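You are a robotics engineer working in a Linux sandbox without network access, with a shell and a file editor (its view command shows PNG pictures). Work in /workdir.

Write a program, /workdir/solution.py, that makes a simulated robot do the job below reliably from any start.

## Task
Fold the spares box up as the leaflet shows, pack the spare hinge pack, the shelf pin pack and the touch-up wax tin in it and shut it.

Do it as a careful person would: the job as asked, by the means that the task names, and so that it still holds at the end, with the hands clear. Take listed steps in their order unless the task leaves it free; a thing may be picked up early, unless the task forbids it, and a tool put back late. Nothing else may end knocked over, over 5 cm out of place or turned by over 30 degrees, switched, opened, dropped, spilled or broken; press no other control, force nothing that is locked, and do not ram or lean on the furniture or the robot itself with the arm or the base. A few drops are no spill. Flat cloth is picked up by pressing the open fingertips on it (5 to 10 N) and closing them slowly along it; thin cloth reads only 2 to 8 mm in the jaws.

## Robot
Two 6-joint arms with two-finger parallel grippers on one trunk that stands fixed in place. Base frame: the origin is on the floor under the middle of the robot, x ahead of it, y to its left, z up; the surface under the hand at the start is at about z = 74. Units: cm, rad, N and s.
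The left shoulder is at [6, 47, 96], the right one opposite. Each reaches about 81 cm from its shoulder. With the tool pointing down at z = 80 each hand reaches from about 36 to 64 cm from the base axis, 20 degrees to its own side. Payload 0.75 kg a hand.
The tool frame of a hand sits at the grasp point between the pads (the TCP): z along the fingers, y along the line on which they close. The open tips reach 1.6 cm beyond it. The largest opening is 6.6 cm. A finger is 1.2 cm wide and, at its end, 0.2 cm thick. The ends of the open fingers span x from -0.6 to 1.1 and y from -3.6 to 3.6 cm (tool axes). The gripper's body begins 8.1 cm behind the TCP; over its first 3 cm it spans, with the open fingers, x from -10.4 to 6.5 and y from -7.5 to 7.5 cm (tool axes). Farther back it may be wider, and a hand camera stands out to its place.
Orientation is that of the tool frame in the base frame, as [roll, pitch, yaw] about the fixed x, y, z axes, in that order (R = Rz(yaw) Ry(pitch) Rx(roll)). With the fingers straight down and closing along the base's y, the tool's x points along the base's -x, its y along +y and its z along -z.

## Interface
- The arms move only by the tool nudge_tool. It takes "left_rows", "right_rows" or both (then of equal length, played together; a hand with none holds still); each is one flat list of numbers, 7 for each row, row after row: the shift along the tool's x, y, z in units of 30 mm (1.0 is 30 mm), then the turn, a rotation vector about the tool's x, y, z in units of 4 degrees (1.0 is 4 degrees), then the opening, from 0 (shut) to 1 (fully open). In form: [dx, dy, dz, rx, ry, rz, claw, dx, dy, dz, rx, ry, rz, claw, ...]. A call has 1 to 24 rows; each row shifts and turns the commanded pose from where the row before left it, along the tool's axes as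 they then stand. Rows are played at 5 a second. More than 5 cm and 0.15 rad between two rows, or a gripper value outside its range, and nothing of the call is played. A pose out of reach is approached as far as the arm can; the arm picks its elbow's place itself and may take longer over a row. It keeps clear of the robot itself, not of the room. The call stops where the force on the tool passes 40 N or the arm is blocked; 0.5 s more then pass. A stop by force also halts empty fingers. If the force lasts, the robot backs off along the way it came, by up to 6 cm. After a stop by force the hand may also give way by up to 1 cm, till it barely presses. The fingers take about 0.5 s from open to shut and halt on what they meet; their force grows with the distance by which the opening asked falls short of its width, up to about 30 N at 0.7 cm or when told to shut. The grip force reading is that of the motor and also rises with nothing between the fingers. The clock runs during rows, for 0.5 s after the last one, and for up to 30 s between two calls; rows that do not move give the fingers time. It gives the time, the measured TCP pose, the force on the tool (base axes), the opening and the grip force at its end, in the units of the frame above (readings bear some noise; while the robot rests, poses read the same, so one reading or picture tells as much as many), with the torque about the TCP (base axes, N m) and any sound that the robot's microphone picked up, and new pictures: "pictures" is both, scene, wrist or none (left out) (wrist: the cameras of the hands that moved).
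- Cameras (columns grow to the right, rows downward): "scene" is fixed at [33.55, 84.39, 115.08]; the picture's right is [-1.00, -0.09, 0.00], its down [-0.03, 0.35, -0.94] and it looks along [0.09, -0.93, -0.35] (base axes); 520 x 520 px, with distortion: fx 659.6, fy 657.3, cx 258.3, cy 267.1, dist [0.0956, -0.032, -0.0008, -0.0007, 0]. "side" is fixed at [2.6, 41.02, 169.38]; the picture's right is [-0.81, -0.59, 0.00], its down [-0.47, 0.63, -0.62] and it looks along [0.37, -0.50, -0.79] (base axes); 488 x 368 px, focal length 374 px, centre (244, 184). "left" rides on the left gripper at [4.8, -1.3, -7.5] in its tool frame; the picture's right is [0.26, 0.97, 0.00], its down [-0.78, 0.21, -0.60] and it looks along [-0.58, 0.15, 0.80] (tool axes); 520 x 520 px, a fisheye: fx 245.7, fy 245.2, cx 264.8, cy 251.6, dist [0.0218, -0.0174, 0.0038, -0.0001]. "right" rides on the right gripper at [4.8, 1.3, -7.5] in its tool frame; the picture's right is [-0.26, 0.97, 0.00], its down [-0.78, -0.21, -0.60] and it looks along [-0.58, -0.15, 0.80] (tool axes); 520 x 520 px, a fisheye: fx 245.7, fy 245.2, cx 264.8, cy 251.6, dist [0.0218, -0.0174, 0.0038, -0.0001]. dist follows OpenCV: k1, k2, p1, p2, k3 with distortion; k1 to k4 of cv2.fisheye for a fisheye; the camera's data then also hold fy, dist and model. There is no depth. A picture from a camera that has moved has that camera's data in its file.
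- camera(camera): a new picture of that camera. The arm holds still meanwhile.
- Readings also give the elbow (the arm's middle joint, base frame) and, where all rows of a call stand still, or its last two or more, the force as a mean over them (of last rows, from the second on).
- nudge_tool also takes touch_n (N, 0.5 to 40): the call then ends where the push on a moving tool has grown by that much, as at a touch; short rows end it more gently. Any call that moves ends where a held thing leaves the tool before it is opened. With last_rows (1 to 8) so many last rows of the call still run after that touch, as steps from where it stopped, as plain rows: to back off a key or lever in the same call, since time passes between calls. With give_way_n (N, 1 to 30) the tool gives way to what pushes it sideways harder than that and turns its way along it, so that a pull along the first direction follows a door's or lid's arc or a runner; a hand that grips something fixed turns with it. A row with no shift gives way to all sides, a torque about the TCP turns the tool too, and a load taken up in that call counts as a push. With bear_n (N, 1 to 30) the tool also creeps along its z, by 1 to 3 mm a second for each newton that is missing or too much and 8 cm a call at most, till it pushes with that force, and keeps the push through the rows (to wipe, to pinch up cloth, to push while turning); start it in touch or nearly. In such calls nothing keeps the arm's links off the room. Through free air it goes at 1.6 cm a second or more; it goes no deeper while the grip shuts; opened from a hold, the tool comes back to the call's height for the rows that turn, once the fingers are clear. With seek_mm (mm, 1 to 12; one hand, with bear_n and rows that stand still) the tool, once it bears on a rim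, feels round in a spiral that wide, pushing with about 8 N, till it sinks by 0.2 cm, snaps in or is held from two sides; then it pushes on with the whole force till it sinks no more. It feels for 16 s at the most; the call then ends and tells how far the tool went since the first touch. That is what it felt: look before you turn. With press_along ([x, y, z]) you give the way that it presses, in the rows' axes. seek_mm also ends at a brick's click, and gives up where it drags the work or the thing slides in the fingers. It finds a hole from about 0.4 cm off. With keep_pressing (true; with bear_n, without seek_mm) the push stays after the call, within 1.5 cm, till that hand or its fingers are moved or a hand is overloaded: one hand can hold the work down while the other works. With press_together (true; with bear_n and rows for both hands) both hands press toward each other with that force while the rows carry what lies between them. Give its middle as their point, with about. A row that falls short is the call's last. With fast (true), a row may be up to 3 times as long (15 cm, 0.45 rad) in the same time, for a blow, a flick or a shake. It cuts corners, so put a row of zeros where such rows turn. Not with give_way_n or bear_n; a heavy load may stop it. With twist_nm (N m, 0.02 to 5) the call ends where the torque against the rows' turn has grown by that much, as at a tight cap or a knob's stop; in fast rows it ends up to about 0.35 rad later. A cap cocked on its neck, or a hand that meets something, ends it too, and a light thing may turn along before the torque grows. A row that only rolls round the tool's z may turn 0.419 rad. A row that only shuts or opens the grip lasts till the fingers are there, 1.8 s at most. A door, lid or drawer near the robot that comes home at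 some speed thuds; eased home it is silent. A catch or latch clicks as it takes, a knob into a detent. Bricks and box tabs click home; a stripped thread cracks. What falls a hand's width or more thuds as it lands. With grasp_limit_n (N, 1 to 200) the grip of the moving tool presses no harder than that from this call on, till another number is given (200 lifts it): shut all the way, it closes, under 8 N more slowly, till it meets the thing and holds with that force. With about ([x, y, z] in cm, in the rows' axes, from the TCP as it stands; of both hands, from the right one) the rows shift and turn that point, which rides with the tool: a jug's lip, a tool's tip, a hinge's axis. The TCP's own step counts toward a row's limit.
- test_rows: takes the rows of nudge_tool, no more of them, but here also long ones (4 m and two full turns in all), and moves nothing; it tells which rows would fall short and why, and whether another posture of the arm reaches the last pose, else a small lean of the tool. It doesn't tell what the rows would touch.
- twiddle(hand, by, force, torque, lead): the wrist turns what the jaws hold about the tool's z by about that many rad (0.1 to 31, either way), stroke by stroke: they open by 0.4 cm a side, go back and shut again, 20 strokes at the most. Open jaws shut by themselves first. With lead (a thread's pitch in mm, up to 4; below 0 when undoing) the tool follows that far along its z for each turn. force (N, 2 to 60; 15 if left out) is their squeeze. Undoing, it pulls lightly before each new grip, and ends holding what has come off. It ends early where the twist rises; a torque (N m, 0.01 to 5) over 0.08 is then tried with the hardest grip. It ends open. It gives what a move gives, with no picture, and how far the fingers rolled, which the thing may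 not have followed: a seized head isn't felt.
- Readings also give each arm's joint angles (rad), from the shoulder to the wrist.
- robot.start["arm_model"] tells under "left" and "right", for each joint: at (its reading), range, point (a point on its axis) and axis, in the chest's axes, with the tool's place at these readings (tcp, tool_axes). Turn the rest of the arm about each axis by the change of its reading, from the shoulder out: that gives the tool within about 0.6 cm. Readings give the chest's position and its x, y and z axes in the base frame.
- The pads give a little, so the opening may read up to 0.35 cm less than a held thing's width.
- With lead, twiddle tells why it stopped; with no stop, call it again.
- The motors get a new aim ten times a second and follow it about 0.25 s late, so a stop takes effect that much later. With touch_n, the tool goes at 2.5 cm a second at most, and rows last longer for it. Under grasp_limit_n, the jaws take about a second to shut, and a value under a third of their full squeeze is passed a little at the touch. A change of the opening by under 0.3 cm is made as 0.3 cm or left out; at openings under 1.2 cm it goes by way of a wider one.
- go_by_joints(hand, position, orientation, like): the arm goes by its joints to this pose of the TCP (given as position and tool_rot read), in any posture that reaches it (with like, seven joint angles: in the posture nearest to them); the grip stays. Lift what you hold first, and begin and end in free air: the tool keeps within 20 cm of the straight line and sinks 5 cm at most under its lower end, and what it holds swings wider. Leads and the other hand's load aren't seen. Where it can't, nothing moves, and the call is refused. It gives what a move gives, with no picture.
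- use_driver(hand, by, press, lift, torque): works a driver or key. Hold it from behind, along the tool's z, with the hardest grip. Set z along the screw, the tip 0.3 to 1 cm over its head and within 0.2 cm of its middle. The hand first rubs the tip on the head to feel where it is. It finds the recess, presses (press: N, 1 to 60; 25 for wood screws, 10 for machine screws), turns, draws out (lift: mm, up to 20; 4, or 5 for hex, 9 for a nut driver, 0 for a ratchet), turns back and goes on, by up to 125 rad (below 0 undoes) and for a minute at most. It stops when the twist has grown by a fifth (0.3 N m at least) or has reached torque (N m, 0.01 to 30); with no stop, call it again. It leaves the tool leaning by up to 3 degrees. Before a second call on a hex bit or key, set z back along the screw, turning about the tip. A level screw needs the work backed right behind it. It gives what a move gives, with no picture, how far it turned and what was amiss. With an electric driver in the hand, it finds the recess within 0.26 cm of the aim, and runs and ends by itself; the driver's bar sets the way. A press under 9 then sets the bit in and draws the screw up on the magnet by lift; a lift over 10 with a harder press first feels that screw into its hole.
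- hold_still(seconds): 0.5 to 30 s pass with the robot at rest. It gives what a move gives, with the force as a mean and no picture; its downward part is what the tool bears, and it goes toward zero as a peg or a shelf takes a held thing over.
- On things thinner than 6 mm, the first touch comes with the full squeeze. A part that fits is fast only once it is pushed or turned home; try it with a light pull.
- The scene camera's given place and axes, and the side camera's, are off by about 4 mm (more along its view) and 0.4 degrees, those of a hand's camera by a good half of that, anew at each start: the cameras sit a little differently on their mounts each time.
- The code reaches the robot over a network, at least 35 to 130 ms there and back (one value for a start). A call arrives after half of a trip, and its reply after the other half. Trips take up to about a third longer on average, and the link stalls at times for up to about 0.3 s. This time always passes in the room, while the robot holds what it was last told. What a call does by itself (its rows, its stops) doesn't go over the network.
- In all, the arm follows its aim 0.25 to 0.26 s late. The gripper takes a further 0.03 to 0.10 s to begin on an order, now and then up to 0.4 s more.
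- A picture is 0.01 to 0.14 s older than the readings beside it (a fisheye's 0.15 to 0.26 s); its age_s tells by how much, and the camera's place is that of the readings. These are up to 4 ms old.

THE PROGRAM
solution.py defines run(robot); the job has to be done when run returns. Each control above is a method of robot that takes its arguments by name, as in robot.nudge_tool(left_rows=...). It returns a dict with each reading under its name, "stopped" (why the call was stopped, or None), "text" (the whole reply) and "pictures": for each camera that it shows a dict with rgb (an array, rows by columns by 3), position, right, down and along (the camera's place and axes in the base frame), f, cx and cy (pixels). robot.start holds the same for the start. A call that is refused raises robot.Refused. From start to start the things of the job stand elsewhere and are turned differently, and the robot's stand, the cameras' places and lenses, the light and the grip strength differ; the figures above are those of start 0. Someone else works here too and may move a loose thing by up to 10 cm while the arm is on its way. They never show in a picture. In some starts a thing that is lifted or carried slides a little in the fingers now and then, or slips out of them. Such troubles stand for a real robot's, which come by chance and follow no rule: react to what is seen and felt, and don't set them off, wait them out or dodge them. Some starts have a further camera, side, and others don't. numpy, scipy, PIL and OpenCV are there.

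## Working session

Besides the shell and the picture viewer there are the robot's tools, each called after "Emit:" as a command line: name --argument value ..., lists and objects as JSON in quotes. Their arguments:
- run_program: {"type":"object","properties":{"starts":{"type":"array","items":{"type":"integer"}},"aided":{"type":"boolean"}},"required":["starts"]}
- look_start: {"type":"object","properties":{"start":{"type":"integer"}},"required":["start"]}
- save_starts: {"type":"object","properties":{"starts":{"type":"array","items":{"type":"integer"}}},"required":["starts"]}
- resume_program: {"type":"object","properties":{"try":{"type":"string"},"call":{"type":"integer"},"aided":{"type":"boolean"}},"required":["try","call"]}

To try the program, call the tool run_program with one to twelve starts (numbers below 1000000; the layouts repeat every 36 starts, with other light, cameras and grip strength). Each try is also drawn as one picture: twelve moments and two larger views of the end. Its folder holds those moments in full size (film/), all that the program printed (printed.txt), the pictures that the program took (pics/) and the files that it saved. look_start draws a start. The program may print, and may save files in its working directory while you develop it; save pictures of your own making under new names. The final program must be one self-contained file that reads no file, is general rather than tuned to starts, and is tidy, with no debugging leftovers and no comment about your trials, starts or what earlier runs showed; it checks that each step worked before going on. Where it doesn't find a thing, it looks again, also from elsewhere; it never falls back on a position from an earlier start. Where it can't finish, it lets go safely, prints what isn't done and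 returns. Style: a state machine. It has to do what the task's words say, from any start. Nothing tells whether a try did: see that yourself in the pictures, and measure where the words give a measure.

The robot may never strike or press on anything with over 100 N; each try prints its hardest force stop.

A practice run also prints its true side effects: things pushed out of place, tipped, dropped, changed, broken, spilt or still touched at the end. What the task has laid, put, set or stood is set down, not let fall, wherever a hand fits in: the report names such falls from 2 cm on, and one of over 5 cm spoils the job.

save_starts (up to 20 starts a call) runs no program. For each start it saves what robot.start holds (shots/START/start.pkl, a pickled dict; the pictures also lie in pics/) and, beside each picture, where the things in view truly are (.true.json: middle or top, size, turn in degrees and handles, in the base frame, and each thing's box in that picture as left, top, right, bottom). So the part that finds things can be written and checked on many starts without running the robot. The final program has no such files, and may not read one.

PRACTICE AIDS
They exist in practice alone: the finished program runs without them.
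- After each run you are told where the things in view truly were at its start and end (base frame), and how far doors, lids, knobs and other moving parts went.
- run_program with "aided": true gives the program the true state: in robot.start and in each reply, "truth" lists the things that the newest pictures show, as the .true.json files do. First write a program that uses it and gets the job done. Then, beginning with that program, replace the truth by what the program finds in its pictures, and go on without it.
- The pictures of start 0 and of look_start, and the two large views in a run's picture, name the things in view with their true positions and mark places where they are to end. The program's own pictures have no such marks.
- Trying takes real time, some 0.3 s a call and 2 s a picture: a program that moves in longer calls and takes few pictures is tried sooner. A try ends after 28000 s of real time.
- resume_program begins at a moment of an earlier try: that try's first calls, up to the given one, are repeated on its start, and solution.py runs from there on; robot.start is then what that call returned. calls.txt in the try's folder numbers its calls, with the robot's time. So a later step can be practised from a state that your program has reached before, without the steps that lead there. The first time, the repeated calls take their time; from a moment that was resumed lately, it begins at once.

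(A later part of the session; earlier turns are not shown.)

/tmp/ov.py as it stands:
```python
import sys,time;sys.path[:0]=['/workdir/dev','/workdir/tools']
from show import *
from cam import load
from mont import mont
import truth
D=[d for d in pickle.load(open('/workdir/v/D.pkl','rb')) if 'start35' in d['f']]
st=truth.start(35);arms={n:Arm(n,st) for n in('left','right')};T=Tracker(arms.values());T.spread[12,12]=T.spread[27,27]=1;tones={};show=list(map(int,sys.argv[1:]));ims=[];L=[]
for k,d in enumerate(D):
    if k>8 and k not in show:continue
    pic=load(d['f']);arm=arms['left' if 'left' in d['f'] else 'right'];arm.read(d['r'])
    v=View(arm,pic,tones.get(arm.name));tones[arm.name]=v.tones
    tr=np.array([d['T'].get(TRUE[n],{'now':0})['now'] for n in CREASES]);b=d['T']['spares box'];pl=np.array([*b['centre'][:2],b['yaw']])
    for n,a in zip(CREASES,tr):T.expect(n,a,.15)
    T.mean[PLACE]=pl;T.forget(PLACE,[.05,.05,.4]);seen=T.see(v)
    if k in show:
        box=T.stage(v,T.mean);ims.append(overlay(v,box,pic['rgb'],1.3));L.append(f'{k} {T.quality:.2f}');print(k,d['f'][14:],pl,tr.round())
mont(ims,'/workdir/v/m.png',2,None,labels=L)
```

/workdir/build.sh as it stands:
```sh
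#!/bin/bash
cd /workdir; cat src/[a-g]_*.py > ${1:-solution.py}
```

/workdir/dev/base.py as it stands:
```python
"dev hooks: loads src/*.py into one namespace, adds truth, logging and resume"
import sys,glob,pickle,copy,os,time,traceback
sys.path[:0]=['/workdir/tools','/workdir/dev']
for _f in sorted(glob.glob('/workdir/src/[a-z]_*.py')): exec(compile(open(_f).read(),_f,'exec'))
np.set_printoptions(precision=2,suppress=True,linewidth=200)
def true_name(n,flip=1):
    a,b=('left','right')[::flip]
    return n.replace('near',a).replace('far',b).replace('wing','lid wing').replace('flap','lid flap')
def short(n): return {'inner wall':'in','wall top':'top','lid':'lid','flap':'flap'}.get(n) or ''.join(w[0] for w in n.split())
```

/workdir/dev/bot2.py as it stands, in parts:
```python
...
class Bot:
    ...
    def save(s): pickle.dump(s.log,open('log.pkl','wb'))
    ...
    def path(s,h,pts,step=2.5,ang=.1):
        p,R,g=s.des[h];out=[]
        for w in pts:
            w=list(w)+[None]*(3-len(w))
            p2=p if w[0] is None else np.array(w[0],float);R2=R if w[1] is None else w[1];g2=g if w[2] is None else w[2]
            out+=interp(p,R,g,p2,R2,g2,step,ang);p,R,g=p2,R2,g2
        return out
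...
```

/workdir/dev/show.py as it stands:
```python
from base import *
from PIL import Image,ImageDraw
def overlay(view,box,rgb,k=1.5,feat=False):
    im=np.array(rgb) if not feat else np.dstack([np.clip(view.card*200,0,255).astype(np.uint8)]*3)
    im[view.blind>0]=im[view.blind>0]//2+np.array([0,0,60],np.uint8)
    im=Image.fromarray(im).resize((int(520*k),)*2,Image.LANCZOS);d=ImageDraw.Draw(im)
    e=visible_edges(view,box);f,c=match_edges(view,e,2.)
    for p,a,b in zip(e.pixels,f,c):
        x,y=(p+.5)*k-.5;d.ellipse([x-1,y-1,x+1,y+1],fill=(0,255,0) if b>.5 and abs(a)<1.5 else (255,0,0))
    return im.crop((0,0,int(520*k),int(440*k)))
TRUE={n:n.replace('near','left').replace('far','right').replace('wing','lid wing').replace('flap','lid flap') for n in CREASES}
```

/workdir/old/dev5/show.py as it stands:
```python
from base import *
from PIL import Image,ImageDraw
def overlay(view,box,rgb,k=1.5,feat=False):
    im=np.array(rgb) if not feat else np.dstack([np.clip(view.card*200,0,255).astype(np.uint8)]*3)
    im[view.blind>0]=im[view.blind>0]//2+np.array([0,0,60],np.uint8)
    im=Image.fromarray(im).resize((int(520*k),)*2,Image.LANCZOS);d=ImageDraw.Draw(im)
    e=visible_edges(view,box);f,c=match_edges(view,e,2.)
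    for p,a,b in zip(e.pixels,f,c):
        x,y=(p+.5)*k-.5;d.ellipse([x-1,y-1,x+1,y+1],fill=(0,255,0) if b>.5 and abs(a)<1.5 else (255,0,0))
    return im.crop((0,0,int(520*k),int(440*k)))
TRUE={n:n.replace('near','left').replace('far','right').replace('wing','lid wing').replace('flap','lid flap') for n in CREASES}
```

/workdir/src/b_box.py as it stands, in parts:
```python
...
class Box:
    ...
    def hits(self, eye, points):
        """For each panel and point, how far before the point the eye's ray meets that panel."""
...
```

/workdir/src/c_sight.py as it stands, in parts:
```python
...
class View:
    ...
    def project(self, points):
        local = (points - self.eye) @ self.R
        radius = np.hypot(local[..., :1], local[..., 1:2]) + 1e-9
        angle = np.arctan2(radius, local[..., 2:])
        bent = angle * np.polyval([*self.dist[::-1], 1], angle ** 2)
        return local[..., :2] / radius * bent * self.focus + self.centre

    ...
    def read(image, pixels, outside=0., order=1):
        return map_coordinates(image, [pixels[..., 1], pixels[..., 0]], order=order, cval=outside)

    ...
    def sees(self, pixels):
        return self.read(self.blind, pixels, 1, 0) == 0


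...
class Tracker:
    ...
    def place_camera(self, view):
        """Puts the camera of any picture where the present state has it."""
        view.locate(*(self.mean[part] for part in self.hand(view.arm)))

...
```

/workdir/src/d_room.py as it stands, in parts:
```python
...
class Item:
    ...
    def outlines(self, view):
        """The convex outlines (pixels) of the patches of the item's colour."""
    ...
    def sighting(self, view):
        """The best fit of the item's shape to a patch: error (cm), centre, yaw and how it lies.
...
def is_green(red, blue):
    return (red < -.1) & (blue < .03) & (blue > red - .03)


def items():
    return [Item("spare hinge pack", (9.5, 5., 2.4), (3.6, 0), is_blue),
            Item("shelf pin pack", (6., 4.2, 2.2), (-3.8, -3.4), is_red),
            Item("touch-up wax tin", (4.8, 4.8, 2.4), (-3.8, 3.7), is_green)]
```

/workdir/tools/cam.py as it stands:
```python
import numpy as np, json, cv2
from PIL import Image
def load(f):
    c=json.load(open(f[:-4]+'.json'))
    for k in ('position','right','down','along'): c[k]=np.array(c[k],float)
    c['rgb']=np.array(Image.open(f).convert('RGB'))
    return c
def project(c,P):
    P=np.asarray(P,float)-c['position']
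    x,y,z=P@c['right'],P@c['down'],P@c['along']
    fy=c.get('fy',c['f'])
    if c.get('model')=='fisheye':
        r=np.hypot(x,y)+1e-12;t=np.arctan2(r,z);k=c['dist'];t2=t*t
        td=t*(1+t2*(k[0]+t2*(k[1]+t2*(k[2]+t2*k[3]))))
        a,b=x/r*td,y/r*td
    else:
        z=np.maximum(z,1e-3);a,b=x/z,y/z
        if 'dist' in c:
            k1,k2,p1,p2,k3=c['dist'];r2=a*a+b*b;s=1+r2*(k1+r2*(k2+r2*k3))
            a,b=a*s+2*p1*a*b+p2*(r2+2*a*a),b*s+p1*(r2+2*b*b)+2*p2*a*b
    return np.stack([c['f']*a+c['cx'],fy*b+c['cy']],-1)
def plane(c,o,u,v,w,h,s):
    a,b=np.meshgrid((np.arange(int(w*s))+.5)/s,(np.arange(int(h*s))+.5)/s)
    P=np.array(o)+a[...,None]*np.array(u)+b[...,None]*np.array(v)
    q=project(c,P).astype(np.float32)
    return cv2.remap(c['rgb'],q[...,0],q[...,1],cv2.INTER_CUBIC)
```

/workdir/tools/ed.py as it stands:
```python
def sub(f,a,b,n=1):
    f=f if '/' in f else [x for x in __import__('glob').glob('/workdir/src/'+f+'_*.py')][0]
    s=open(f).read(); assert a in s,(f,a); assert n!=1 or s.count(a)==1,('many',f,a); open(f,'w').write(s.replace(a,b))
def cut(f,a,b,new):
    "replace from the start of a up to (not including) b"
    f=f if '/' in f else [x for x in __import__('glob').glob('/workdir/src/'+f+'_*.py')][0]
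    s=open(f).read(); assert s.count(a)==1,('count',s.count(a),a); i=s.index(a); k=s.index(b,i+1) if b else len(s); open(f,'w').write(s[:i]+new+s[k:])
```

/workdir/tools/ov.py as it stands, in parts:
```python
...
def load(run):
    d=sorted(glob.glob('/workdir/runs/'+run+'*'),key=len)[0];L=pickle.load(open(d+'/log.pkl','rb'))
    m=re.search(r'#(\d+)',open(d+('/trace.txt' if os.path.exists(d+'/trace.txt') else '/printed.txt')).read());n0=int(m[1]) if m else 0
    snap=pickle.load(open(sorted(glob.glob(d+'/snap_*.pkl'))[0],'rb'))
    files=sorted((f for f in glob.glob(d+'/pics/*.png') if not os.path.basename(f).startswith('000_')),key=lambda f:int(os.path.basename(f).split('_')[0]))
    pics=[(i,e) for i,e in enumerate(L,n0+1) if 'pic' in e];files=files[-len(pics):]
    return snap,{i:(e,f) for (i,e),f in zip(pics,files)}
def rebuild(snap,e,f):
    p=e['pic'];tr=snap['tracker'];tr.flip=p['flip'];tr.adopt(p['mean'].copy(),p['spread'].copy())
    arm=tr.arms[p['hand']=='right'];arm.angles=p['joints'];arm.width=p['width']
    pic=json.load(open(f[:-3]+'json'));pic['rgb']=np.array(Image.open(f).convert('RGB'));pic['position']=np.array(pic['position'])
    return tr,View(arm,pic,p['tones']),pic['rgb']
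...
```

```bash
cd /workdir; cat src/g_job.py
```

```text
# ---------------------------------------------------------------------------------- the job

SIDES = ["far side", "near side"]
EARS = ["far front ear", "near front ear", "far back ear", "near back ear"]
WINGS = ["far wing", "near wing"]


def reach_berth(box, hand, u, v, camera):
    """Where the hand sets an item down in the box."""
    hand.go(box.hand(u, v, 9, camera, 0, 6), box.hand(u, v, .9, camera, 0, 6))


class Job(Bench):
    """The state machine. Each state checks its own work and gives the next state."""

    def __init__(self, robot):
        super().__init__(robot)
        self.state, self.failed, self.faults = self.survey, None, Counter()

    @property
    def order(self):
        return [self.survey, self.sides, self.crease_inner_wall, self.ears, self.front_wall, self.back_wall,
                self.lid_flaps, self.pack, self.lift_lid, self.shut, self.tuck, self.check]

    # ------------------------------------------------------------------ taking stock

    def find_blank(self, view):
        """Looks for the flat blank anywhere before the robot, either way round."""
        trials = []
        for flip in (1, -1):
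            trial = copy.copy(self.tracker)
            trial.flip, trial.mean, trial.spread = flip, self.tracker.mean.copy(), self.tracker.spread.copy()
            trial.mean[PLACE] = 40, -5 * flip, 0
            trial.forget(PLACE, [9, 9, 30])
            trial.forget(JITTER, [.06] * 3 + [.002] * 3)
            trial.mean = trial.search(view, 26, 48)
            trials.append((trial.fit(view, trial.mean.copy(), (25, 20, 14, 9, 6, 4)), flip))
        fit, flip = max(trials, key=lambda trial: trial[0].quality)
        if fit.quality > .65:
            self.tracker.flip = flip
            self.tracker.adopt_fit(view, fit)
        return fit.quality > .65

    def map_room(self, views):
        """Finds the table, the leaflet and the items in the pictures from high up."""
        for view in views:
            self.tracker.place_camera(view)
        box = self.box
        self.edge = find_table_edge(views, box)
        grid = np.array([(x, y, TABLE) for x in range(15, 70) for y in range(-70, 71)])
        self.bare = cKDTree(grid[table_evidence(views, box, grid) < 0])
        self.solids = [PLATFORM, find_leaflet([views[1], views[6]], box)]
        if self.solids[1] is None:
            raise Fault("can't find the leaflet")
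        for item in self.items:
            item.error = np.inf
            for view in views:
                item.spot(view)

    def calibrate(self, end):
        """Learns a hand's errors from pictures of the blank in several postures, and from a touch."""
        hand, box = self.hand(end), self.box
        self.park(self.other(hand))
        options = [pose for v in (6 + 14 * end, 6 + 2 * end)
                   for pose, _ in self.vantages(hand, box.at(0, v), 19, (0, 40))]
        joints, chosen = np.array([hand.solve(pose) for pose in options]), [0]
        while len(chosen) < 5:
            chosen.append(np.linalg.norm(joints[:, None] - joints[chosen], axis=2).min(1).argmax())
        for view in self.tour(hand, [options[k] for k in sorted(chosen, key=lambda k: joints[k, 5])], 5):
            self.tracker.see(view, 13)
        spot = min((self.box.hand(0, v, 6, (0, end)) for v in (-12, -6, 0, 6, 11, 17, 22, 27)),
                   key=lambda pose: abs(np.linalg.norm(pose.p - hand.shoulder) - 51))
        self.travel(hand, spot)
        hand.go(raised(spot, 1.4), rest=0)
        hand.go(raised(spot, -.5), step=.3, rest=2)
        self.tracker.touch(hand, TABLE + CARD)
        hand.go(spot, rest=0)

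    def survey(self):
        views, found = [], False
        for hand in self.rig.hands:
            hand.anchor()
        for hand in self.rig.hands:
            for view in self.sweep_table(hand):
                views.append(view)
                if found:
                    self.tracker.see(view, 13)
                else:
                    found = self.find_blank(view)
        if not found:
            raise Fault("can't find the blank")
        self.map_room(views)
        for end in (1, -1):
            self.calibrate(end)
        self.map_room(views)
        for item in self.items:
            if item.centre is None:
                self.locate(item)
        return self.sides

    # ------------------------------------------------------------------ folding

    def prising(self, name, dip=2.4):
        end = 1 if PANELS[name].parent == "lid" else -1
        camera = (0, end) if name in SIDES + WINGS else (-1, 0)
        return Act(prise, self.hand(end), name, camera, 4 * (name in SIDES), dip)

    def prise_up(self, name, enough, *then):
        """Prises a panel up till it stays this high, then makes room for the acts that follow."""
        if self.box[name] <= enough:
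            self.arrange(self.prising(name), *then)
        dips = itertools.cycle((3.1, 2.4, 3.6, 1.9))
        act = self.prising(name)
        for _ in range(9):
            before = self.box[name]
            if before > enough:
                self.arrange(*then)
                return
            self.perform(act)
            self.tracker.expect(name, before + 16, 10)
            if PANELS[name].parent == "lid":
                self.tracker.loosen(0, {"back wall": 4, "lid": 2})
            self.look(act.hand, name)
            if self.box[name] < before + 5:
                act = self.prising(name, next(dips))
        raise Fault(f"the {name} won't come off the table")

    def fold_to(self, name, least, aim, top, act_for, jostled=()):
        """Overfolds a panel, further each time, till it comes to rest at `least` degrees or more."""
        for _ in range(4):
            act = act_for(top)
            self.perform(act)
            self.tracker.expect(name, aim - 4, 13)
            for other, angle, doubt in jostled:
                self.tracker.expect(other, angle, doubt)
            self.look(act.hand, name)
            if self.box[name] >= least:
                return
            top = min(top + min((aim - self.box[name]) / 2, 10), 168)
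        raise Fault(f"the {name} won't stay up")

    def side_acts(self, name, top=152):
        return Act(press, self.hand(1), 1, 4, 25), Act(fold_over, self.hand(-1), name, (0, 1), -4, 12, top, 20)

    def sides(self):
        while todo := [name for name in SIDES if self.box[name] < 82]:
            name = min(todo, key=lambda side: self.plan([self.prising(side), *self.side_acts(side)]).cost)
            hold, push = self.side_acts(name)
            self.prise_up(name, 23, hold, push)
            ears = [(ear, -30, 12) for ear in EARS if PANELS[ear].parent == name]
            with self.holding(hold):
                self.fold_to(name, 82, 92, 150, lambda top: self.side_acts(name, top)[1], ears)
        return self.crease_inner_wall

    def crease_inner_wall(self):
        """Gives the inner wall its first crease while there is still room for the hand."""
        self.prise_up("inner wall", 17)
        return self.ears

    def ears(self):
        for name in EARS:
            u, end = np.sign(PANELS[name].crease[:2]).astype(int)
            side, hand = PANELS[name].parent, self.hand(end)
            if self.tracker.doubt(name) > 4:
                self.look(hand, name, here=False)
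            if self.box[name] < 70:
                def sweep(top):
                    return Act(sweep_ear, hand, name, 21 if u > 0 else 12, top)

                hold = Act(clamp, self.other(hand), -end, u, *((6, 25) if end < 0 else (-1.5, 15)))
                self.arrange(hold, sweep(150))
                with self.holding(hold):
                    self.tracker.expect(side, 90, 2)
                    self.tracker.loosen(0, {ear: 6 for ear in EARS if PANELS[ear].parent == side})
                    self.look(hand, name, here=False)
                    self.fold_to(name, 70, 85, 150, sweep)
                self.tracker.loosen(.3, {side: 3})
        return self.front_wall

    def front_wall(self):
        hand = self.hand(-1)
        hold = Act(press, self.hand(1), 1, 3.5, 35)
        lift, crack, roll = (Act(move, hand) for move in (lift_front_wall, break_wall_top, roll_wall_over))

        def work(act, angles, doubts):
            self.perform(act)
            for expectation in zip(WALL, angles, doubts):
                self.tracker.expect(*expectation)

        def cracked():
            return self.box["wall top"] + self.box["inner wall"] > 60

        self.arrange(hold, lift, crack, roll)
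        with self.holding(hold):
            if self.box["front wall"] < 15:
                work(lift, (37, 4, min(self.box["inner wall"], 38)), (8, 1, 6))
                self.look(hand, "front wall")
            if self.box["front wall"] < 60:
                if not cracked():
                    work(crack, (22, 56, 25), (6, 1, 12))
                    self.look(hand, "front wall", "inner wall")
                if not cracked():
                    raise Fault("the wall's top crease hasn't given")
                self.rig.clicks = 0
                work(roll, (90, 80, 100), (4, 2, 2))
            for ear in EARS[:2]:
                self.tracker.expect(ear, 90, 1)
            for height, lean in ((3, 14), (2, 16), (3.5, 18), (1.2, 12), (2, -8)):
                if self.rig.clicks >= 2:
                    break
                self.perform(Act(lock_wall, hand, height, lean))
        self.look(hand, "front wall")
        if self.rig.clicks < 1 or abs(self.box["front wall"] - 90) > 8:
            raise Fault("the tabs haven't gone into their slots")
        return self.back_wall

    def back_wall(self):
        """Stands the back wall up, with the flap for a handle."""
        hand = self.hand(1)
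        hold, up = Act(press, self.hand(-1), -1, -2, 25), Act(raise_back_wall, hand)
        self.prise_up("flap", 10, hold, up)
        with self.holding(hold):
            self.perform(up)
            for expectation in (("back wall", 1, 3), ("lid", 2, 3), ("flap", 30, 10)):
                self.tracker.expect(*expectation)
            self.look(hand, "lid", "flap")
        return self.lid_flaps

    def lid_flaps(self):
        hand, hold = self.hand(1), Act(press, self.hand(-1), -1, 16.2, 30)
        for name, camera, lean, dwell, least, aim, first in (
                *((wing, (0, -1), 12, 15, 90, 96, 149) for wing in WINGS), ("flap", (-1, 0), 0, 0, 58, 68, 128)):
            def push(top):
                return Act(fold_over, hand, name, camera, 0, lean, top, dwell)

            if self.box[name] < least:
                self.prise_up(name, 23, hold, push(first))
                with self.holding(hold):
                    self.tracker.expect("back wall", 0, 1)
                    self.tracker.expect("lid", 0, 1)
                    self.fold_to(name, least, aim, first, push)
                self.tracker.loosen(.2, {"back wall": 2, "lid": 2})
        return self.pack

    # ------------------------------------------------------------------ packing and shutting

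    def pack(self):
        for item in self.items:
            if item in self.packed:
                continue
            self.locate(item)
            hand = self.nearest(item)
            if self.grasps(item, hand)[0].R[2, 2] > -.999:
                self.put_aside(item)
                self.locate(item)
            end = -1 if hand is self.hand(-1) else 1
            berth = Act(reach_berth, hand, *item.berth, (0, end))
            self.arrange(berth)
            self.look(hand, here=False)
            with self.in_hand(item, hand):
                goal = berth.poses(self.box)[-1]
                self.carry(item, hand, goal._replace(p=hand.aim.p[2] * Z + goal.p * (1, 1, 0) + CARD * Z, w=0))
            if not self.sight(item, self.picture(hand)):
                self.locate(item)
            if (np.abs(self.box.local(item.points())) > (9.4, 8.3, 5.2)).any():
                raise Fault(f"the {item.name} isn't in the box")
            self.packed.add(item)
        return self.lift_lid

    def lift_lid(self):
        """Gives the lid its crease, which also leaves its end off the table."""
        hand = self.hand(1)
        hold, lift = Act(press, self.hand(-1), -1, 11.6, 28), Act(crease_lid, hand)
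        for _ in range(3):
            if lid_section(self.box)[2] > 7.5 and self.box["lid"] > 7:
                return self.shut
            self.arrange(hold, lift)
            with self.holding(hold):
                self.tracker.expect("back wall", 0, 1)
                self.perform(lift)
            self.tracker.expect("back wall", 3, 3)
            self.tracker.expect("lid", 18, 8)
            self.look(hand, "lid", here=False)
        raise Fault("the lid won't come off the table")

    def shut(self):
        """Brings the lid most of the way over, with the box held down by its front wall."""
        front, back = self.hand(-1), self.hand(1)
        braces = [Act(press, front, -1, -8.75, 42, 12, 0, 5.5)] * (lid_gap(self.box) > 55)
        over = Act(bring_lid_over, back, 45)
        self.arrange(*braces, over, Act(tuck_reach, front))
        for brace in braces:
            self.perform(brace)
            self.holders.add(front)
        self.perform(over)
        self.holders = {back}
        if braces:
            back.wait(15)
            front.bear(0 * Z)
            front.go(*(self.box.hand(0, v, z, (0, 1), 42) for v, z in ((-9.5, 7), (-15, 9))), step=1.)
        for name in EARS[2:]:
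            self.tracker.expect(name, 90, 1)
        return self.tuck

    def tuck(self):
        """With the lid nearly down, pushes the flap inside the front wall and presses the lid home."""
        front, back = self.hand(-1), self.hand(1)
        held, asked = self.box, 45
        for attempt in range(3):
            back.play([astride_fold(held, gap) for gap in span(asked, 27, 2.5)], rest=3)
            self.look_at_lid(27, (self.box["flap"], 12), "flap")
            box, gap, flap = self.box, lid_gap(self.box), self.box["flap"]
            if gap > 35:
                raise Fault("the lid hasn't come down")
            self.travel(front, raised(box.hand(0, -17, 0, (0, 1), 45), 11))
            front.go(on_flap(box, gap, flap - 22, 3.1), step=1.)
            front.load = box.way(0, 6 + 2 * attempt)
            front.play([on_flap(box, np.interp(angle, (flap, 108), (gap, gap - 2)), angle, 3.1)
                        for angle in span(flap - 22, 108, 7)], rest=2)
            gaps, asked = span(gap, 10, 1.6), 10 - max(0, gap - 27)
            self.rig.play({back: [astride_fold(held, g + asked - 10) for g in gaps],
                           front: [on_flap(box, min(g, gap - 2), 108, np.interp(g, (10, 17), (1.6, 3.1)))
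                                   for g in gaps]}, rest=2)
            front.relax()
            front.shift(box.way(0, -7, 2.5), step=.8)
            if self.flap_is_in():
                break
        else:
            raise Fault("the flap won't go in")
        back.play([astride_fold(held, gap) for gap in span(asked, asked - 8, 2)])
        self.tracker.expect("lid", 92 - self.box["back wall"], 3)
        self.travel(front, Act(press_home, front).poses(self.box)[0])
        press_home(self.box, front)
        back.shift(box.way(0, .8, 1), step=.5, rest=0)
        back.shift(9 * Z, step=1., rest=0)
        self.holders.clear()
        return self.check

    def look_at_lid(self, gap, flap, *names):
        """Measures the lid, which should be about `gap` degrees from shut on an upright back wall."""
        self.tracker.loosen(.6, {})
        for expectation in (("back wall", 89, 2), ("lid", 91 - gap, 6), ("flap", *flap)):
            self.tracker.expect(*expectation)
        self.look(self.hand(-1), "lid", *names, here=False)

    def flap_is_in(self):
        """Looks at the lid's height, then from right above for a flap before the front wall."""
        front = self.hand(-1)
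        self.look_at_lid(10, (75, 28))
        self.tracker.expect("flap", 75, 28)
        self.travel(front, peering(self.box.at(0, -8, 27), self.box.at(0, -4, 5), self.box.way(0, 1)))
        self.look(front)
        edge = self.box.local(self.box.folded(np.array([[0, 34.65, CARD / 2]])))[0]
        if lid_gap(self.box) > 15 or self.tracker.doubt("flap") < UNSURE and edge[1] < -9.3:
            return False
        self.tracker.expect("flap", 90, 3)
        return True

    def check(self):
        """Makes sure that the lid stays level with the hands off it."""
        front = self.hand(-1)
        for attempt in range(3):
            self.tracker.expect("back wall", 88, 2)
            self.tracker.expect("lid", 90, 10)
            self.tracker.loosen(.7, {})
            front.wait(10)
            self.look(front, "lid", here=False)
            if not 2 < lid_gap(self.box) < 12 or attempt == 2:
                break
            self.perform(Act(press_home, front, .4 * (attempt + 1)))
        if lid_gap(self.box) > 5:
            raise Fault("the lid hasn't stayed shut")
        for hand in self.rig.hands:
            self.park(hand)

    # ------------------------------------------------------------------ running

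    def recover(self):
        """Frees the hands and finds the box again, then takes the work up where it failed."""
        self.holders.clear()
        for hand in sorted(self.rig.hands, key=lambda hand: hand.load[2], reverse=True):
            self.free(hand)
        if self.faults[self.failed] > 4 or self.faults.total() > 16:
            return self.give_up
        if self.failed in (self.tuck, self.check):
            self.tracker.expect("back wall", 55, 12)
            self.tracker.expect("lid", 35, 10)
        if self.failed != self.survey:
            self.tracker.loosen(1, {})
            self.look(self.hand(1), here=False)
            for name in CREASES:
                if self.tracker.doubt(name) > 8:
                    with suppress(Fault):
                        self.look(self.hand(1 if PANELS[name].crease[1] > 0 else -1), name, here=False)
        return self.lift_lid if self.failed in (self.shut, self.tuck, self.check) else self.failed

    def give_up(self):
        names = [state.__name__.replace("_", " ") for state in self.order[self.order.index(self.failed):]]
        print("Not done:", ", ".join(names))
        for hand in self.rig.hands:
            with suppress(Fault):
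                self.park(hand)

    def step(self):
        try:
            self.state = self.state()
        except Fault as fault:
            print(f"{self.state.__name__}: {fault}")
            if self.state != self.recover:
                self.failed = self.state
            self.faults[self.failed] += 1
            self.state = self.recover


def run(robot):
    job = Job(robot)
    while job.state:
        job.step()
```

```bash
cd /workdir; cat tools/iv.py; cat tools/items_eval.py; sed -n 1,110p src/c_sight.py
```

```text
"python3 tools/iv.py RUN item call... : item masks -> v/a.png"
import sys;sys.path[:0]=['/workdir/tools']
from ov import *
snap,P=load(sys.argv[1]);ims=[]
for c in sys.argv[3:]:
    e,f=P[int(c)];tr,v,rgb=rebuild(snap,e,f);tr.place_camera(v);it=[i for i in items() if sys.argv[2] in i.name][0]
    t=e['T'][it.name];px=v.project(np.array([*t['centre'][:2],TABLE+1])).astype(int)
    im=cv2.resize(np.ascontiguousarray(rgb),None,fx=2,fy=2,interpolation=cv2.INTER_NEAREST)
    for o in it.outlines(v): cv2.polylines(im,[(o*2+1).astype(np.int32)],True,(255,255,0))
    s=it.sighting(v);print(c,'%.2f'%s[0],s[3])
    if s[1] is not None: cv2.polylines(im,[cv2.convexHull((v.project(it.corners(*s[1:]))*2+1).astype(np.int32))],True,(255,0,255))
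    im=np.pad(im,((200,200),(200,200),(0,0)));ims.append(im[px[1]*2:px[1]*2+400,px[0]*2:px[0]*2+400])
Image.fromarray(np.hstack(ims)).save('/workdir/v/a.png')
"python3 tools/items_eval.py RUN... : item fits in the logged pictures taken near the items"
import sys;sys.path[:0]=['/workdir/tools']
from ov import *
from multiprocessing import Pool
def one(run):
    snap,P=load(run);out=[]
    for c,(e,f) in P.items():
        p=e['pic']
        if p['spread'][30,30]>50 or c<60: continue
        tr,v,rgb=rebuild(snap,e,f);tr.place_camera(v);off=tr.box.place[:2]-e['T']['spares box']['centre'][:2]
        if np.linalg.norm(off)>1.2: continue
        for it in items():
            t=e['T'].get(it.name)
            if not t: continue
            cen=np.array([*t['centre'][:2],TABLE]);px=v.project(cen+Z)
            if np.linalg.norm(px-v.centre)>170 or np.linalg.norm(v.eye-cen)>38: continue
            err,ce,yaw,ly=it.sighting(v)
            if ce is None: continue
            out.append((run,c,it.name.split()[-2],err,np.linalg.norm(ce[:2]-cen[:2]-off),0 if it.round else (yaw-t['yaw']+90)%180-90,ly==it.size))
    return out
if __name__=='__main__':
    R=Pool(2).map(one,sys.argv[1:])
    for rows in R:
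        for name in('hinge','pin','wax'):
            r=[r for r in rows if r[2]==name];a=np.array([x[3:] for x in r],float)
            if not len(a): continue
            good=(a[:,1]<.6)&(abs(a[:,2])<6)&(a[:,3]>0)
            print(rows[0][0],name,good.sum(),'/',len(a),'good err',np.round(np.percentile(a[good,0],[10,50,90,100]),2) if good.any() else None,'off %.2f'%a[good,1].mean(),'bad',*['%d:%.2f/%.1f%s'%(x[1],x[3],x[4],'' if x[6] else 'L') for x,g in zip(r,good) if x[3]<.25 and not g])


# ---------------------------------------------------------------------------------- seeing

def finger(w):
    """Corners of a finger at an opening, in tool axes from the point between the tips."""
    return np.array([(x, w / 2 + y, -up) for up, wide, thick in
                     ((0, .7, .2), (1.6, 1.4, 1), (3.6, 2.2, 1.8), (5.6, 2.9, 2.4), (7.4, 2.9, 2.4))
                     for x in (-wide, wide) for y in (0, thick)])


class View:
    """A picture from a hand's fisheye."""

    def __init__(self, arm, picture, tones=None):
        self.arm, self.joints = arm, arm.angles
        self.focus = np.array([picture["f"], picture["fy"]])
        self.centre = np.array([picture["cx"], picture["cy"]])
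        self.dist = np.array(picture["dist"], float)
        tip, tool = arm.forward(self.joints)[:2]
        self.seat = tool.T @ (picture["position"] - tip + arm.stand)
        self.mount = tool.T @ np.column_stack([picture[k] for k in ("right", "down", "along")])
        self.locate(arm.offset, np.zeros(6), arm.stand)
        rgb = cv2.GaussianBlur(picture["rgb"].astype(np.float32), (0, 0), .7)
        rows, columns = np.indices(rgb.shape[:2])
        hidden = (np.hypot(columns - self.centre[0], rows - self.centre[1]) > 290).astype(np.uint8)
        hidden[440:] = 1
        for side in (1, -1):
            corners = self.project(self.tip + (finger(arm.width) * (1, side, 1)) @ self.tool.T)
            cv2.fillConvexPoly(hidden, cv2.convexHull(corners.astype(np.int32)), 1)
        self.tones = tones or self.find_tones(rgb[hidden == 0])
        white, wood = self.tones
        self.colour = rgb / white
        least, most = self.colour.min(2), self.colour.max(2)
        self.card = (least - wood * most) / (1 - wood)      # 1 on lit card, 0 on wood and cut edges
        black = cv2.morphologyEx((most < .24).astype(np.uint8), cv2.MORPH_OPEN, np.ones((7, 7)))
        self.hidden = cv2.dilate(hidden, np.ones((7, 7)))
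        self.blind = self.hidden | cv2.dilate(black, np.ones((7, 7)))
        # 1 for card and paper, -1 for wood and 0 where nothing can be seen
        self.whiteness = np.clip(5 * (least / (most + 1e-3) - wood) / (1 - wood) - 2, -1, 1) * (1 - self.blind)

    def imagined(self, pose):
        """The same camera, without a picture, with the hand at another pose."""
        view = copy.copy(self)
        view.joints, view.blind = self.arm.solve(pose) - self.arm.offset, self.hidden
        return view

    @staticmethod
    def find_tones(pixels):
        """The colour of lit card, and the share of blue in the wood."""
        blue = pixels.min(1)
        white = np.median(pixels[blue > np.percentile(blue, 95)], axis=0)
        pixels = pixels / white
        pixels = pixels[pixels.max(1) > .3]
        shares = pixels.min(1) / pixels.max(1)
        return white, np.median(shares[shares < .78])

    def locate(self, offset, slip, stand):
        """Sets the camera's place from the arm's errors and the camera's slip on the hand."""
        tip, self.tool, pivots, self.hinges = self.arm.forward(self.joints + offset)
        self.tip, self.pivots = tip + stand - self.arm.stand, pivots + stand - self.arm.stand
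        self.eye = self.tip + self.tool @ (self.seat + slip[:3])
        self.R = self.tool @ turn(slip[3:]) @ self.mount

    def project(self, points):
        local = (points - self.eye) @ self.R
        radius = np.hypot(local[..., :1], local[..., 1:2]) + 1e-9
        angle = np.arctan2(radius, local[..., 2:])
        bent = angle * np.polyval([*self.dist[::-1], 1], angle ** 2)
        return local[..., :2] / radius * bent * self.focus + self.centre

    def on_plane(self, pixels, height):
        """The points of a level plane that these pixels show."""
        flat = (pixels - self.centre) / self.focus
        bent = np.linalg.norm(flat, axis=-1, keepdims=True) + 1e-9
        angle = bent
        for _ in range(4):
            angle = bent / np.polyval([*self.dist[::-1], 1], angle ** 2)
        rays = np.concatenate([flat / bent * np.sin(angle), np.cos(angle)], -1) @ self.R.T
        return self.eye + rays * (height - self.eye[2]) / np.minimum(rays[..., 2:], -1e-3)

    @staticmethod
    def read(image, pixels, outside=0., order=1):
        return map_coordinates(image, [pixels[..., 1], pixels[..., 0]], order=order, cval=outside)

    def off_card(self, points):
        """Which of these points the picture shows in the colour of wood or of an item."""
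        return self.read(self.whiteness, self.project(points), order=0) < -.5

    def sees(self, pixels):
        return self.read(self.blind, pixels, 1, 0) == 0


Edges = namedtuple("Edges", "panel cut faint points pixels normals pull")


def visible_edges(view, box, among=slice(None)):
    """The edge points of the box at which this view should show card giving way to brown."""
    points, outs, normals = (part[among] for part in box.rim())
    panel, cut = SHAPE.panel[among], SHAPE.cut[among]
    distance = np.linalg.norm(view.eye - points, axis=1, keepdims=True)
    toward = (view.eye - points) / distance
    facing = (normals * toward).sum(1, keepdims=True)
    across = np.cross(np.cross(outs, normals), toward)
    across /= np.linalg.norm(across, axis=1, keepdims=True)
    across *= np.sign((across * outs).sum(1, keepdims=True))
    face = np.sign(facing) * normals
    points = points + CARD / 2 * np.where(cut[:, None], face, across)
    band = -CARD * (face * across).sum(1) * view.focus[0] / distance[:, 0]     # its width in pixels
    own = np.arange(len(NAMES))[:, None] == panel
```

```bash
cd /workdir; cat tools/ov.py; cat > tools/tints.py <<'E'
"python3 tools/tints.py RUN... : log colour ratios of items' tops and of the wood"
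import sys;sys.path[:0]=['/workdir/tools']
from ov import *
from multiprocessing import Pool
def one(run):
    snap,P=load(run);out={'wood':[], 'white':[]}
    for c,(e,f) in list(P.items()):
        p=e['pic']
        if p['spread'][30,30]>50 or c<30 or c%2: continue
        tr,v,rgb=rebuild(snap,e,f);tr.place_camera(v);off=tr.box.place[:2]-e['T']['spares box']['centre'][:2]
        if np.linalg.norm(off)>1.2: continue
        red,green,blue=np.log(v.colour+.03).transpose(2,0,1)
        m=(v.whiteness<-.5)&(v.colour.max(2)>.3)
        out['wood'].append([np.median((red-green)[m]),np.median((blue-green)[m])])
        for it in items():
            t=e['T'].get(it.name)
            if not t: continue
            cen=np.array([*(t['centre'][:2]+off),TABLE+it.size[2]]);px=v.project(cen)
            if np.linalg.norm(px-v.centre)>200 or np.linalg.norm(v.eye-cen)>45 or not v.sees(px[None])[0]: continue
            if np.isfinite(tr.box.hits(v.eye,cen[None]).max()) : pass
            pts=v.project(cen+np.array([(x,y,0) for x in(-1,0,1) for y in(-1,0,1)]))
            out.setdefault(it.name.split()[-2],[]).append([np.median(v.read(red-green,pts)),np.median(v.read(blue-green,pts))])
    return run,out
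for run,out in Pool(2).map(one,sys.argv[1:]):
    print(run,*['%s %d %s %s'%(k,len(a),np.round(np.percentile(np.array(a)[:,0],[15,50,85]),2),np.round(np.percentile(np.array(a)[:,1],[15,50,85]),2)) for k,a in out.items() if k=='wax' and a],'wood',np.round(np.median(out['wood'],0),2))
E
nproc; time python3 tools/tints.py 073_start22 073_start1 073_start14 073_start3 073_start31 073_start34 073_start8 072_start10 072_start20 072_start32 071_start25 071_start12 071_start21 2>&1 | tail -20
```

```text
"python3 tools/ov.py RUN call... : refit logged pictures, draw overlays to v/ov.png"
import sys,json;sys.path[:0]=['/workdir/dev']
from drv import *
from show import overlay,Image
def load(run):
    d=sorted(glob.glob('/workdir/runs/'+run+'*'),key=len)[0];L=pickle.load(open(d+'/log.pkl','rb'))
    m=re.search(r'#(\d+)',open(d+('/trace.txt' if os.path.exists(d+'/trace.txt') else '/printed.txt')).read());n0=int(m[1]) if m else 0
    snap=pickle.load(open(sorted(glob.glob(d+'/snap_*.pkl'))[0],'rb'))
    files=sorted((f for f in glob.glob(d+'/pics/*.png') if not os.path.basename(f).startswith('000_')),key=lambda f:int(os.path.basename(f).split('_')[0]))
    pics=[(i,e) for i,e in enumerate(L,n0+1) if 'pic' in e];files=files[-len(pics):]
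    return snap,{i:(e,f) for (i,e),f in zip(pics,files)}
def rebuild(snap,e,f):
    p=e['pic'];tr=snap['tracker'];tr.flip=p['flip'];tr.adopt(p['mean'].copy(),p['spread'].copy())
    arm=tr.arms[p['hand']=='right'];arm.angles=p['joints'];arm.width=p['width']
    pic=json.load(open(f[:-3]+'json'));pic['rgb']=np.array(Image.open(f).convert('RGB'));pic['position']=np.array(pic['position'])
    return tr,View(arm,pic,p['tones']),pic['rgb']
def versus(tr,e,names=None):
    T=e['T'];b=tr.box;t=T['spares box']
    return ' '.join(f"{short(n)}={b[n]:.0f}({tr.doubt(n):.0f})/{T[true_name(n,b.flip)]['now']:.0f}" for n in CREASES if true_name(n,b.flip) in T and (abs(b[n]-T[true_name(n,b.flip)]['now'])>2.5 or tr.doubt(n)>3))+' e%.1f,%.1f,%.0f'%(b.place[0]-t['centre'][0],b.place[1]-t['centre'][1],(b.place[2]-t['yaw']+90)%180-90)
if __name__=='__main__':
    snap,P=load(sys.argv[1]);ims=[]
    if len(sys.argv)<3: print(list(P))
    for c in sys.argv[2:]:
        e,f=P[int(c)];tr,v,rgb=rebuild(snap,e,f);ok=tr.see(v,13);print(c,ok,'q%.2f'%tr.quality,versus(tr,e))
        ims.append(overlay(v,tr.stage(v,tr.mean),rgb,1.2 if len(sys.argv)<5 else .95))
    if ims:
        n=min(3,len(ims));w,h=ims[0].size;S=Image.new('RGB',(w*n,h*((len(ims)+n-1)//n)))
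        for k,im in enumerate(ims):S.paste(im,(k%n*w,k//n*h))
        S.save('/workdir/v/ov.png')
2
073_start22 wax 40 [-0.09 -0.08 -0.08] [-0.17 -0.16 -0.15] wood [ 0.21 -0.3 ]
073_start1 wax 1 [-0.13 -0.13 -0.13] [-0.12 -0.12 -0.12] wood [ 0.15 -0.25]
073_start14 wax 8 [-0.14 -0.08 -0.01] [-0.11 -0.06 -0.01] wood [ 0.15 -0.25]
073_start3 wax 13 [-0.07  0.    0.07] [-0.09 -0.05 -0.  ] wood [ 0.19 -0.29]
073_start31 wax 13 [-0.16 -0.02  0.  ] [-0.14 -0.06 -0.04] wood [ 0.13 -0.25]
073_start34 wax 18 [-0.12 -0.02 -0.  ] [-0.15 -0.05 -0.02] wood [ 0.16 -0.29]
073_start8 wax 4 [-0.1  -0.08 -0.07] [-0.07 -0.04 -0.01] wood [ 0.15 -0.25]
072_start10 wax 17 [-0.14 -0.    0.  ] [-0.11 -0.01  0.  ] wood [ 0.15 -0.24]
072_start20 wax 10 [-0.16 -0.15 -0.1 ] [-0.1  -0.09 -0.08] wood [ 0.14 -0.23]
072_start32 wax 18 [-0.15 -0.09  0.01] [-0.13 -0.08 -0.01] wood [ 0.15 -0.25]
071_start25 wax 8 [-0.16 -0.08 -0.02] [-0.12 -0.07 -0.02] wood [ 0.15 -0.25]
071_start12 wax 8 [-0.16 -0.1  -0.01] [-0.12 -0.06  0.  ] wood [ 0.15 -0.24]
071_start21 wax 10 [-0.18 -0.15 -0.02] [-0.1  -0.09 -0.02] wood [ 0.14 -0.27]
real	0m46.848s
user	1m12.699s
sys	0m1.554s
```

```bash
cd /workdir; R="073_start22 073_start1 073_start14 073_start3 073_start31 073_start34 073_start8 072_start10 072_start20 072_start32 071_start25 071_start12 071_start21"; echo "$R" > v/R.txt; ./build.sh >/dev/null; cat dev/drv.py | head -30; time python3 tools/items_eval.py $R 2>&1 | grep wax; PYTHONPATH=tools python3 - <<'E'
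from ed import *
sub('d','''    return (red < -.1) & (blue < .03) & (blue > red - .03)''','''    return (red + blue < -.16) & (np.abs(red - blue) < .2)''')
E
python3 tools/items_eval.py $R 2>&1 | grep wax
```

```text
"dev driver: runs the job with truth printed beside the estimates"
from base import *
import base
LOUD=False
def trace(*a):
    if LOUD: print(*a)
    with open('trace.txt','a') as f: print(*a,file=f)
class Spy:
    def __init__(s,robot): s.robot=robot;s.start=robot.start;s.Refused=robot.Refused;s.n=0;s.pics=0;s.T={};s.log=[];s.note(robot.start);s.time=robot.start['time_s']
    def note(s,r):
        s.fresh=set()
        for t in r.get('truth') or []: n=t['name'].replace('spares box ','');s.T[n]=t;s.fresh.add(n)
    def __getattr__(s,name):
        f=getattr(s.robot,name)
        def call(**kw):
            if s.log and 'arms' in s.log[-1] and hasattr(base,'JOB'):
                for h in base.JOB.rig.hands: s.log[-1]['arms'][h.name].update(aim=h.aim,command=h.command)
            r=f(**kw);s.n+=1;s.note(r);s.time=r.get('time_s',s.time)
            s.log.append(dict(kind=name,time=s.time,T=dict(s.T),r={k:v for k,v in r.items() if k not in('pictures','truth')}));return r
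        return call
class Dev(Job):
    quiet=False
    def say(s,*a):
        trace(f'#{s.rig.robot.n}',*a)
    def versus(s,names=None):
        spy=s.rig.robot;box=s.box;out=[]
        for n in CREASES:
            t=spy.T.get(true_name(n,box.flip));e=box[n]
            if t is None: 
                if n in (names or ()):out.append(f'{short(n)}={e:.0f}')
073_start14 wax 10 / 11 good err [0.02 0.08 0.26 0.31] off 0.34 bad
073_start3 wax 3 / 3 good err [0.01 0.02 0.05 0.06] off 0.15 bad
073_start31 wax 7 / 14 good err [0.02 0.12 0.18 0.2 ] off 0.38 bad 451:0.04/0.9 486:0.06/1.4 500:0.18/1.7 549:0.23/0.6 659:0.04/1.0 684:0.05/1.1 862:0.10/1.0
073_start34 wax 5 / 10 good err [0.03 0.07 0.09 0.11] off 0.20 bad
073_start8 wax 1 / 6 good err [0.08 0.08 0.08 0.08] off 0.39 bad 620:0.15/0.9 634:0.09/0.7
072_start10 wax 9 / 12 good err [0.02 0.08 0.19 0.21] off 0.31 bad 526:0.05/0.6 661:0.07/1.1
072_start20 wax 7 / 8 good err [0.02 0.06 0.09 0.1 ] off 0.33 bad 239:0.10/0.6
072_start32 wax 11 / 12 good err [0.02 0.07 0.09 0.23] off 0.22 bad
071_start25 wax 6 / 8 good err [0.02 0.03 0.25 0.42] off 0.27 bad
071_start12 wax 12 / 17 good err [0.02 0.03 0.1  0.4 ] off 0.31 bad 655:0.20/0.6
071_start21 wax 6 / 6 good err [0.03 0.04 0.08 0.09] off 0.34 bad
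073_start22 wax 64 / 66 good err [0.02 0.03 0.08 0.38] off 0.11 bad
073_start14 wax 11 / 11 good err [0.04 0.09 0.13 0.15] off 0.27 bad
073_start3 wax 5 / 8 good err [0.02 0.05 0.16 0.2 ] off 0.13 bad 667:0.20/1.5
073_start31 wax 7 / 19 good err [0.03 0.05 0.08 0.12] off 0.47 bad 486:0.04/0.8 500:0.05/0.9 549:0.17/0.7 862:0.10/1.0 865:0.12/1.0 871:0.09/1.0 901:0.07/0.7
073_start34 wax 8 / 14 good err [0.03 0.07 0.15 0.25] off 0.30 bad 707:0.07/0.7
073_start8 wax 4 / 6 good err [0.11 0.15 0.17 0.18] off 0.52 bad 677:0.10/0.7 688:0.14/0.6
072_start10 wax 10 / 17 good err [0.03 0.06 0.17 0.17] off 0.21 bad 661:0.08/1.0 858:0.16/18.8
072_start20 wax 8 / 11 good err [0.04 0.06 0.12 0.14] off 0.23 bad 253:0.13/2.6 893:0.15/15.6
072_start32 wax 10 / 22 good err [0.05 0.09 0.15 0.29] off 0.32 bad 796:0.19/0.9 873:0.10/54.5 882:0.12/0.6
071_start25 wax 5 / 15 good err [0.03 0.05 0.12 0.13] off 0.33 bad 544:0.16/1.7 555:0.21/1.9 771:0.23/1.3
071_start12 wax 12 / 19 good err [0.05 0.05 0.07 0.17] off 0.18 bad 798:0.16/1.2 826:0.22/23.1 842:0.20/19.3
071_start21 wax 6 / 13 good err [0.04 0.05 0.07 0.08] off 0.28 bad 1029:0.22/3.6
real	1m27.437s
user	2m21.431s
sys	0m2.666s
```

```bash
cd /workdir; cat > v/t1.py <<'E'
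import sys;sys.path[:0]=['/workdir/tools']
from ov import *
ims=[]
for run,c in (('072_start32',873),('072_start10',858),('072_start20',893),('071_start12',826),('072_start20',253),('071_start21',1029)):
    snap,P=load(run);e,f=P[c];tr,v,rgb=rebuild(snap,e,f);tr.place_camera(v);it=items()[2]
    im=np.ascontiguousarray(rgb).copy()
    red,green,blue=np.log(v.colour+.03).transpose(2,0,1)
    for o in it.outlines(v): cv2.polylines(im,[o.astype(np.int32)],True,(255,255,0))
    s=it.sighting(v)
    px=v.project(s[1]+Z).astype(int);cv2.circle(im,tuple(map(int,px)),25,(255,0,255));print(c,s[:2],(red-green)[px[1],px[0]],(blue-green)[px[1],px[0]],v.colour[px[1],px[0]])
    ims.append(cv2.resize(im,(400,400),interpolation=cv2.INTER_AREA))
Image.fromarray(np.vstack([np.hstack(ims[:3]),np.hstack(ims[3:])])).save('/workdir/v/a.png')
E
python3 v/t1.py
```

```text
873 (np.float64(0.095333282068629), array([61.78, 45.7 , 74.  ])) -0.032655954 -0.08503342 [0.08 0.08 0.07]
858 (np.float64(0.16093731134047035), array([ 19.04, -12.76,  74.  ])) -0.014139891 -0.16373253 [0.05 0.05 0.04]
893 (np.float64(0.14644802762278938), array([18.27,  5.7 , 74.  ])) -0.036518812 -0.08527088 [0.04 0.04 0.04]
826 (np.float64(0.21775812940850198), array([13.69, -8.62, 74.  ])) 0.10772228 -0.102161884 [0.11 0.1  0.08]
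253 (np.float64(0.13083832454296243), array([40.9 , 34.23, 74.  ])) -0.059895873 -0.24830532 [0.23 0.25 0.19]
1029 (np.float64(0.22111248740944348), array([34.04, -4.69, 74.  ])) 0.070382416 -0.0681169 [0.56 0.52 0.48]
```

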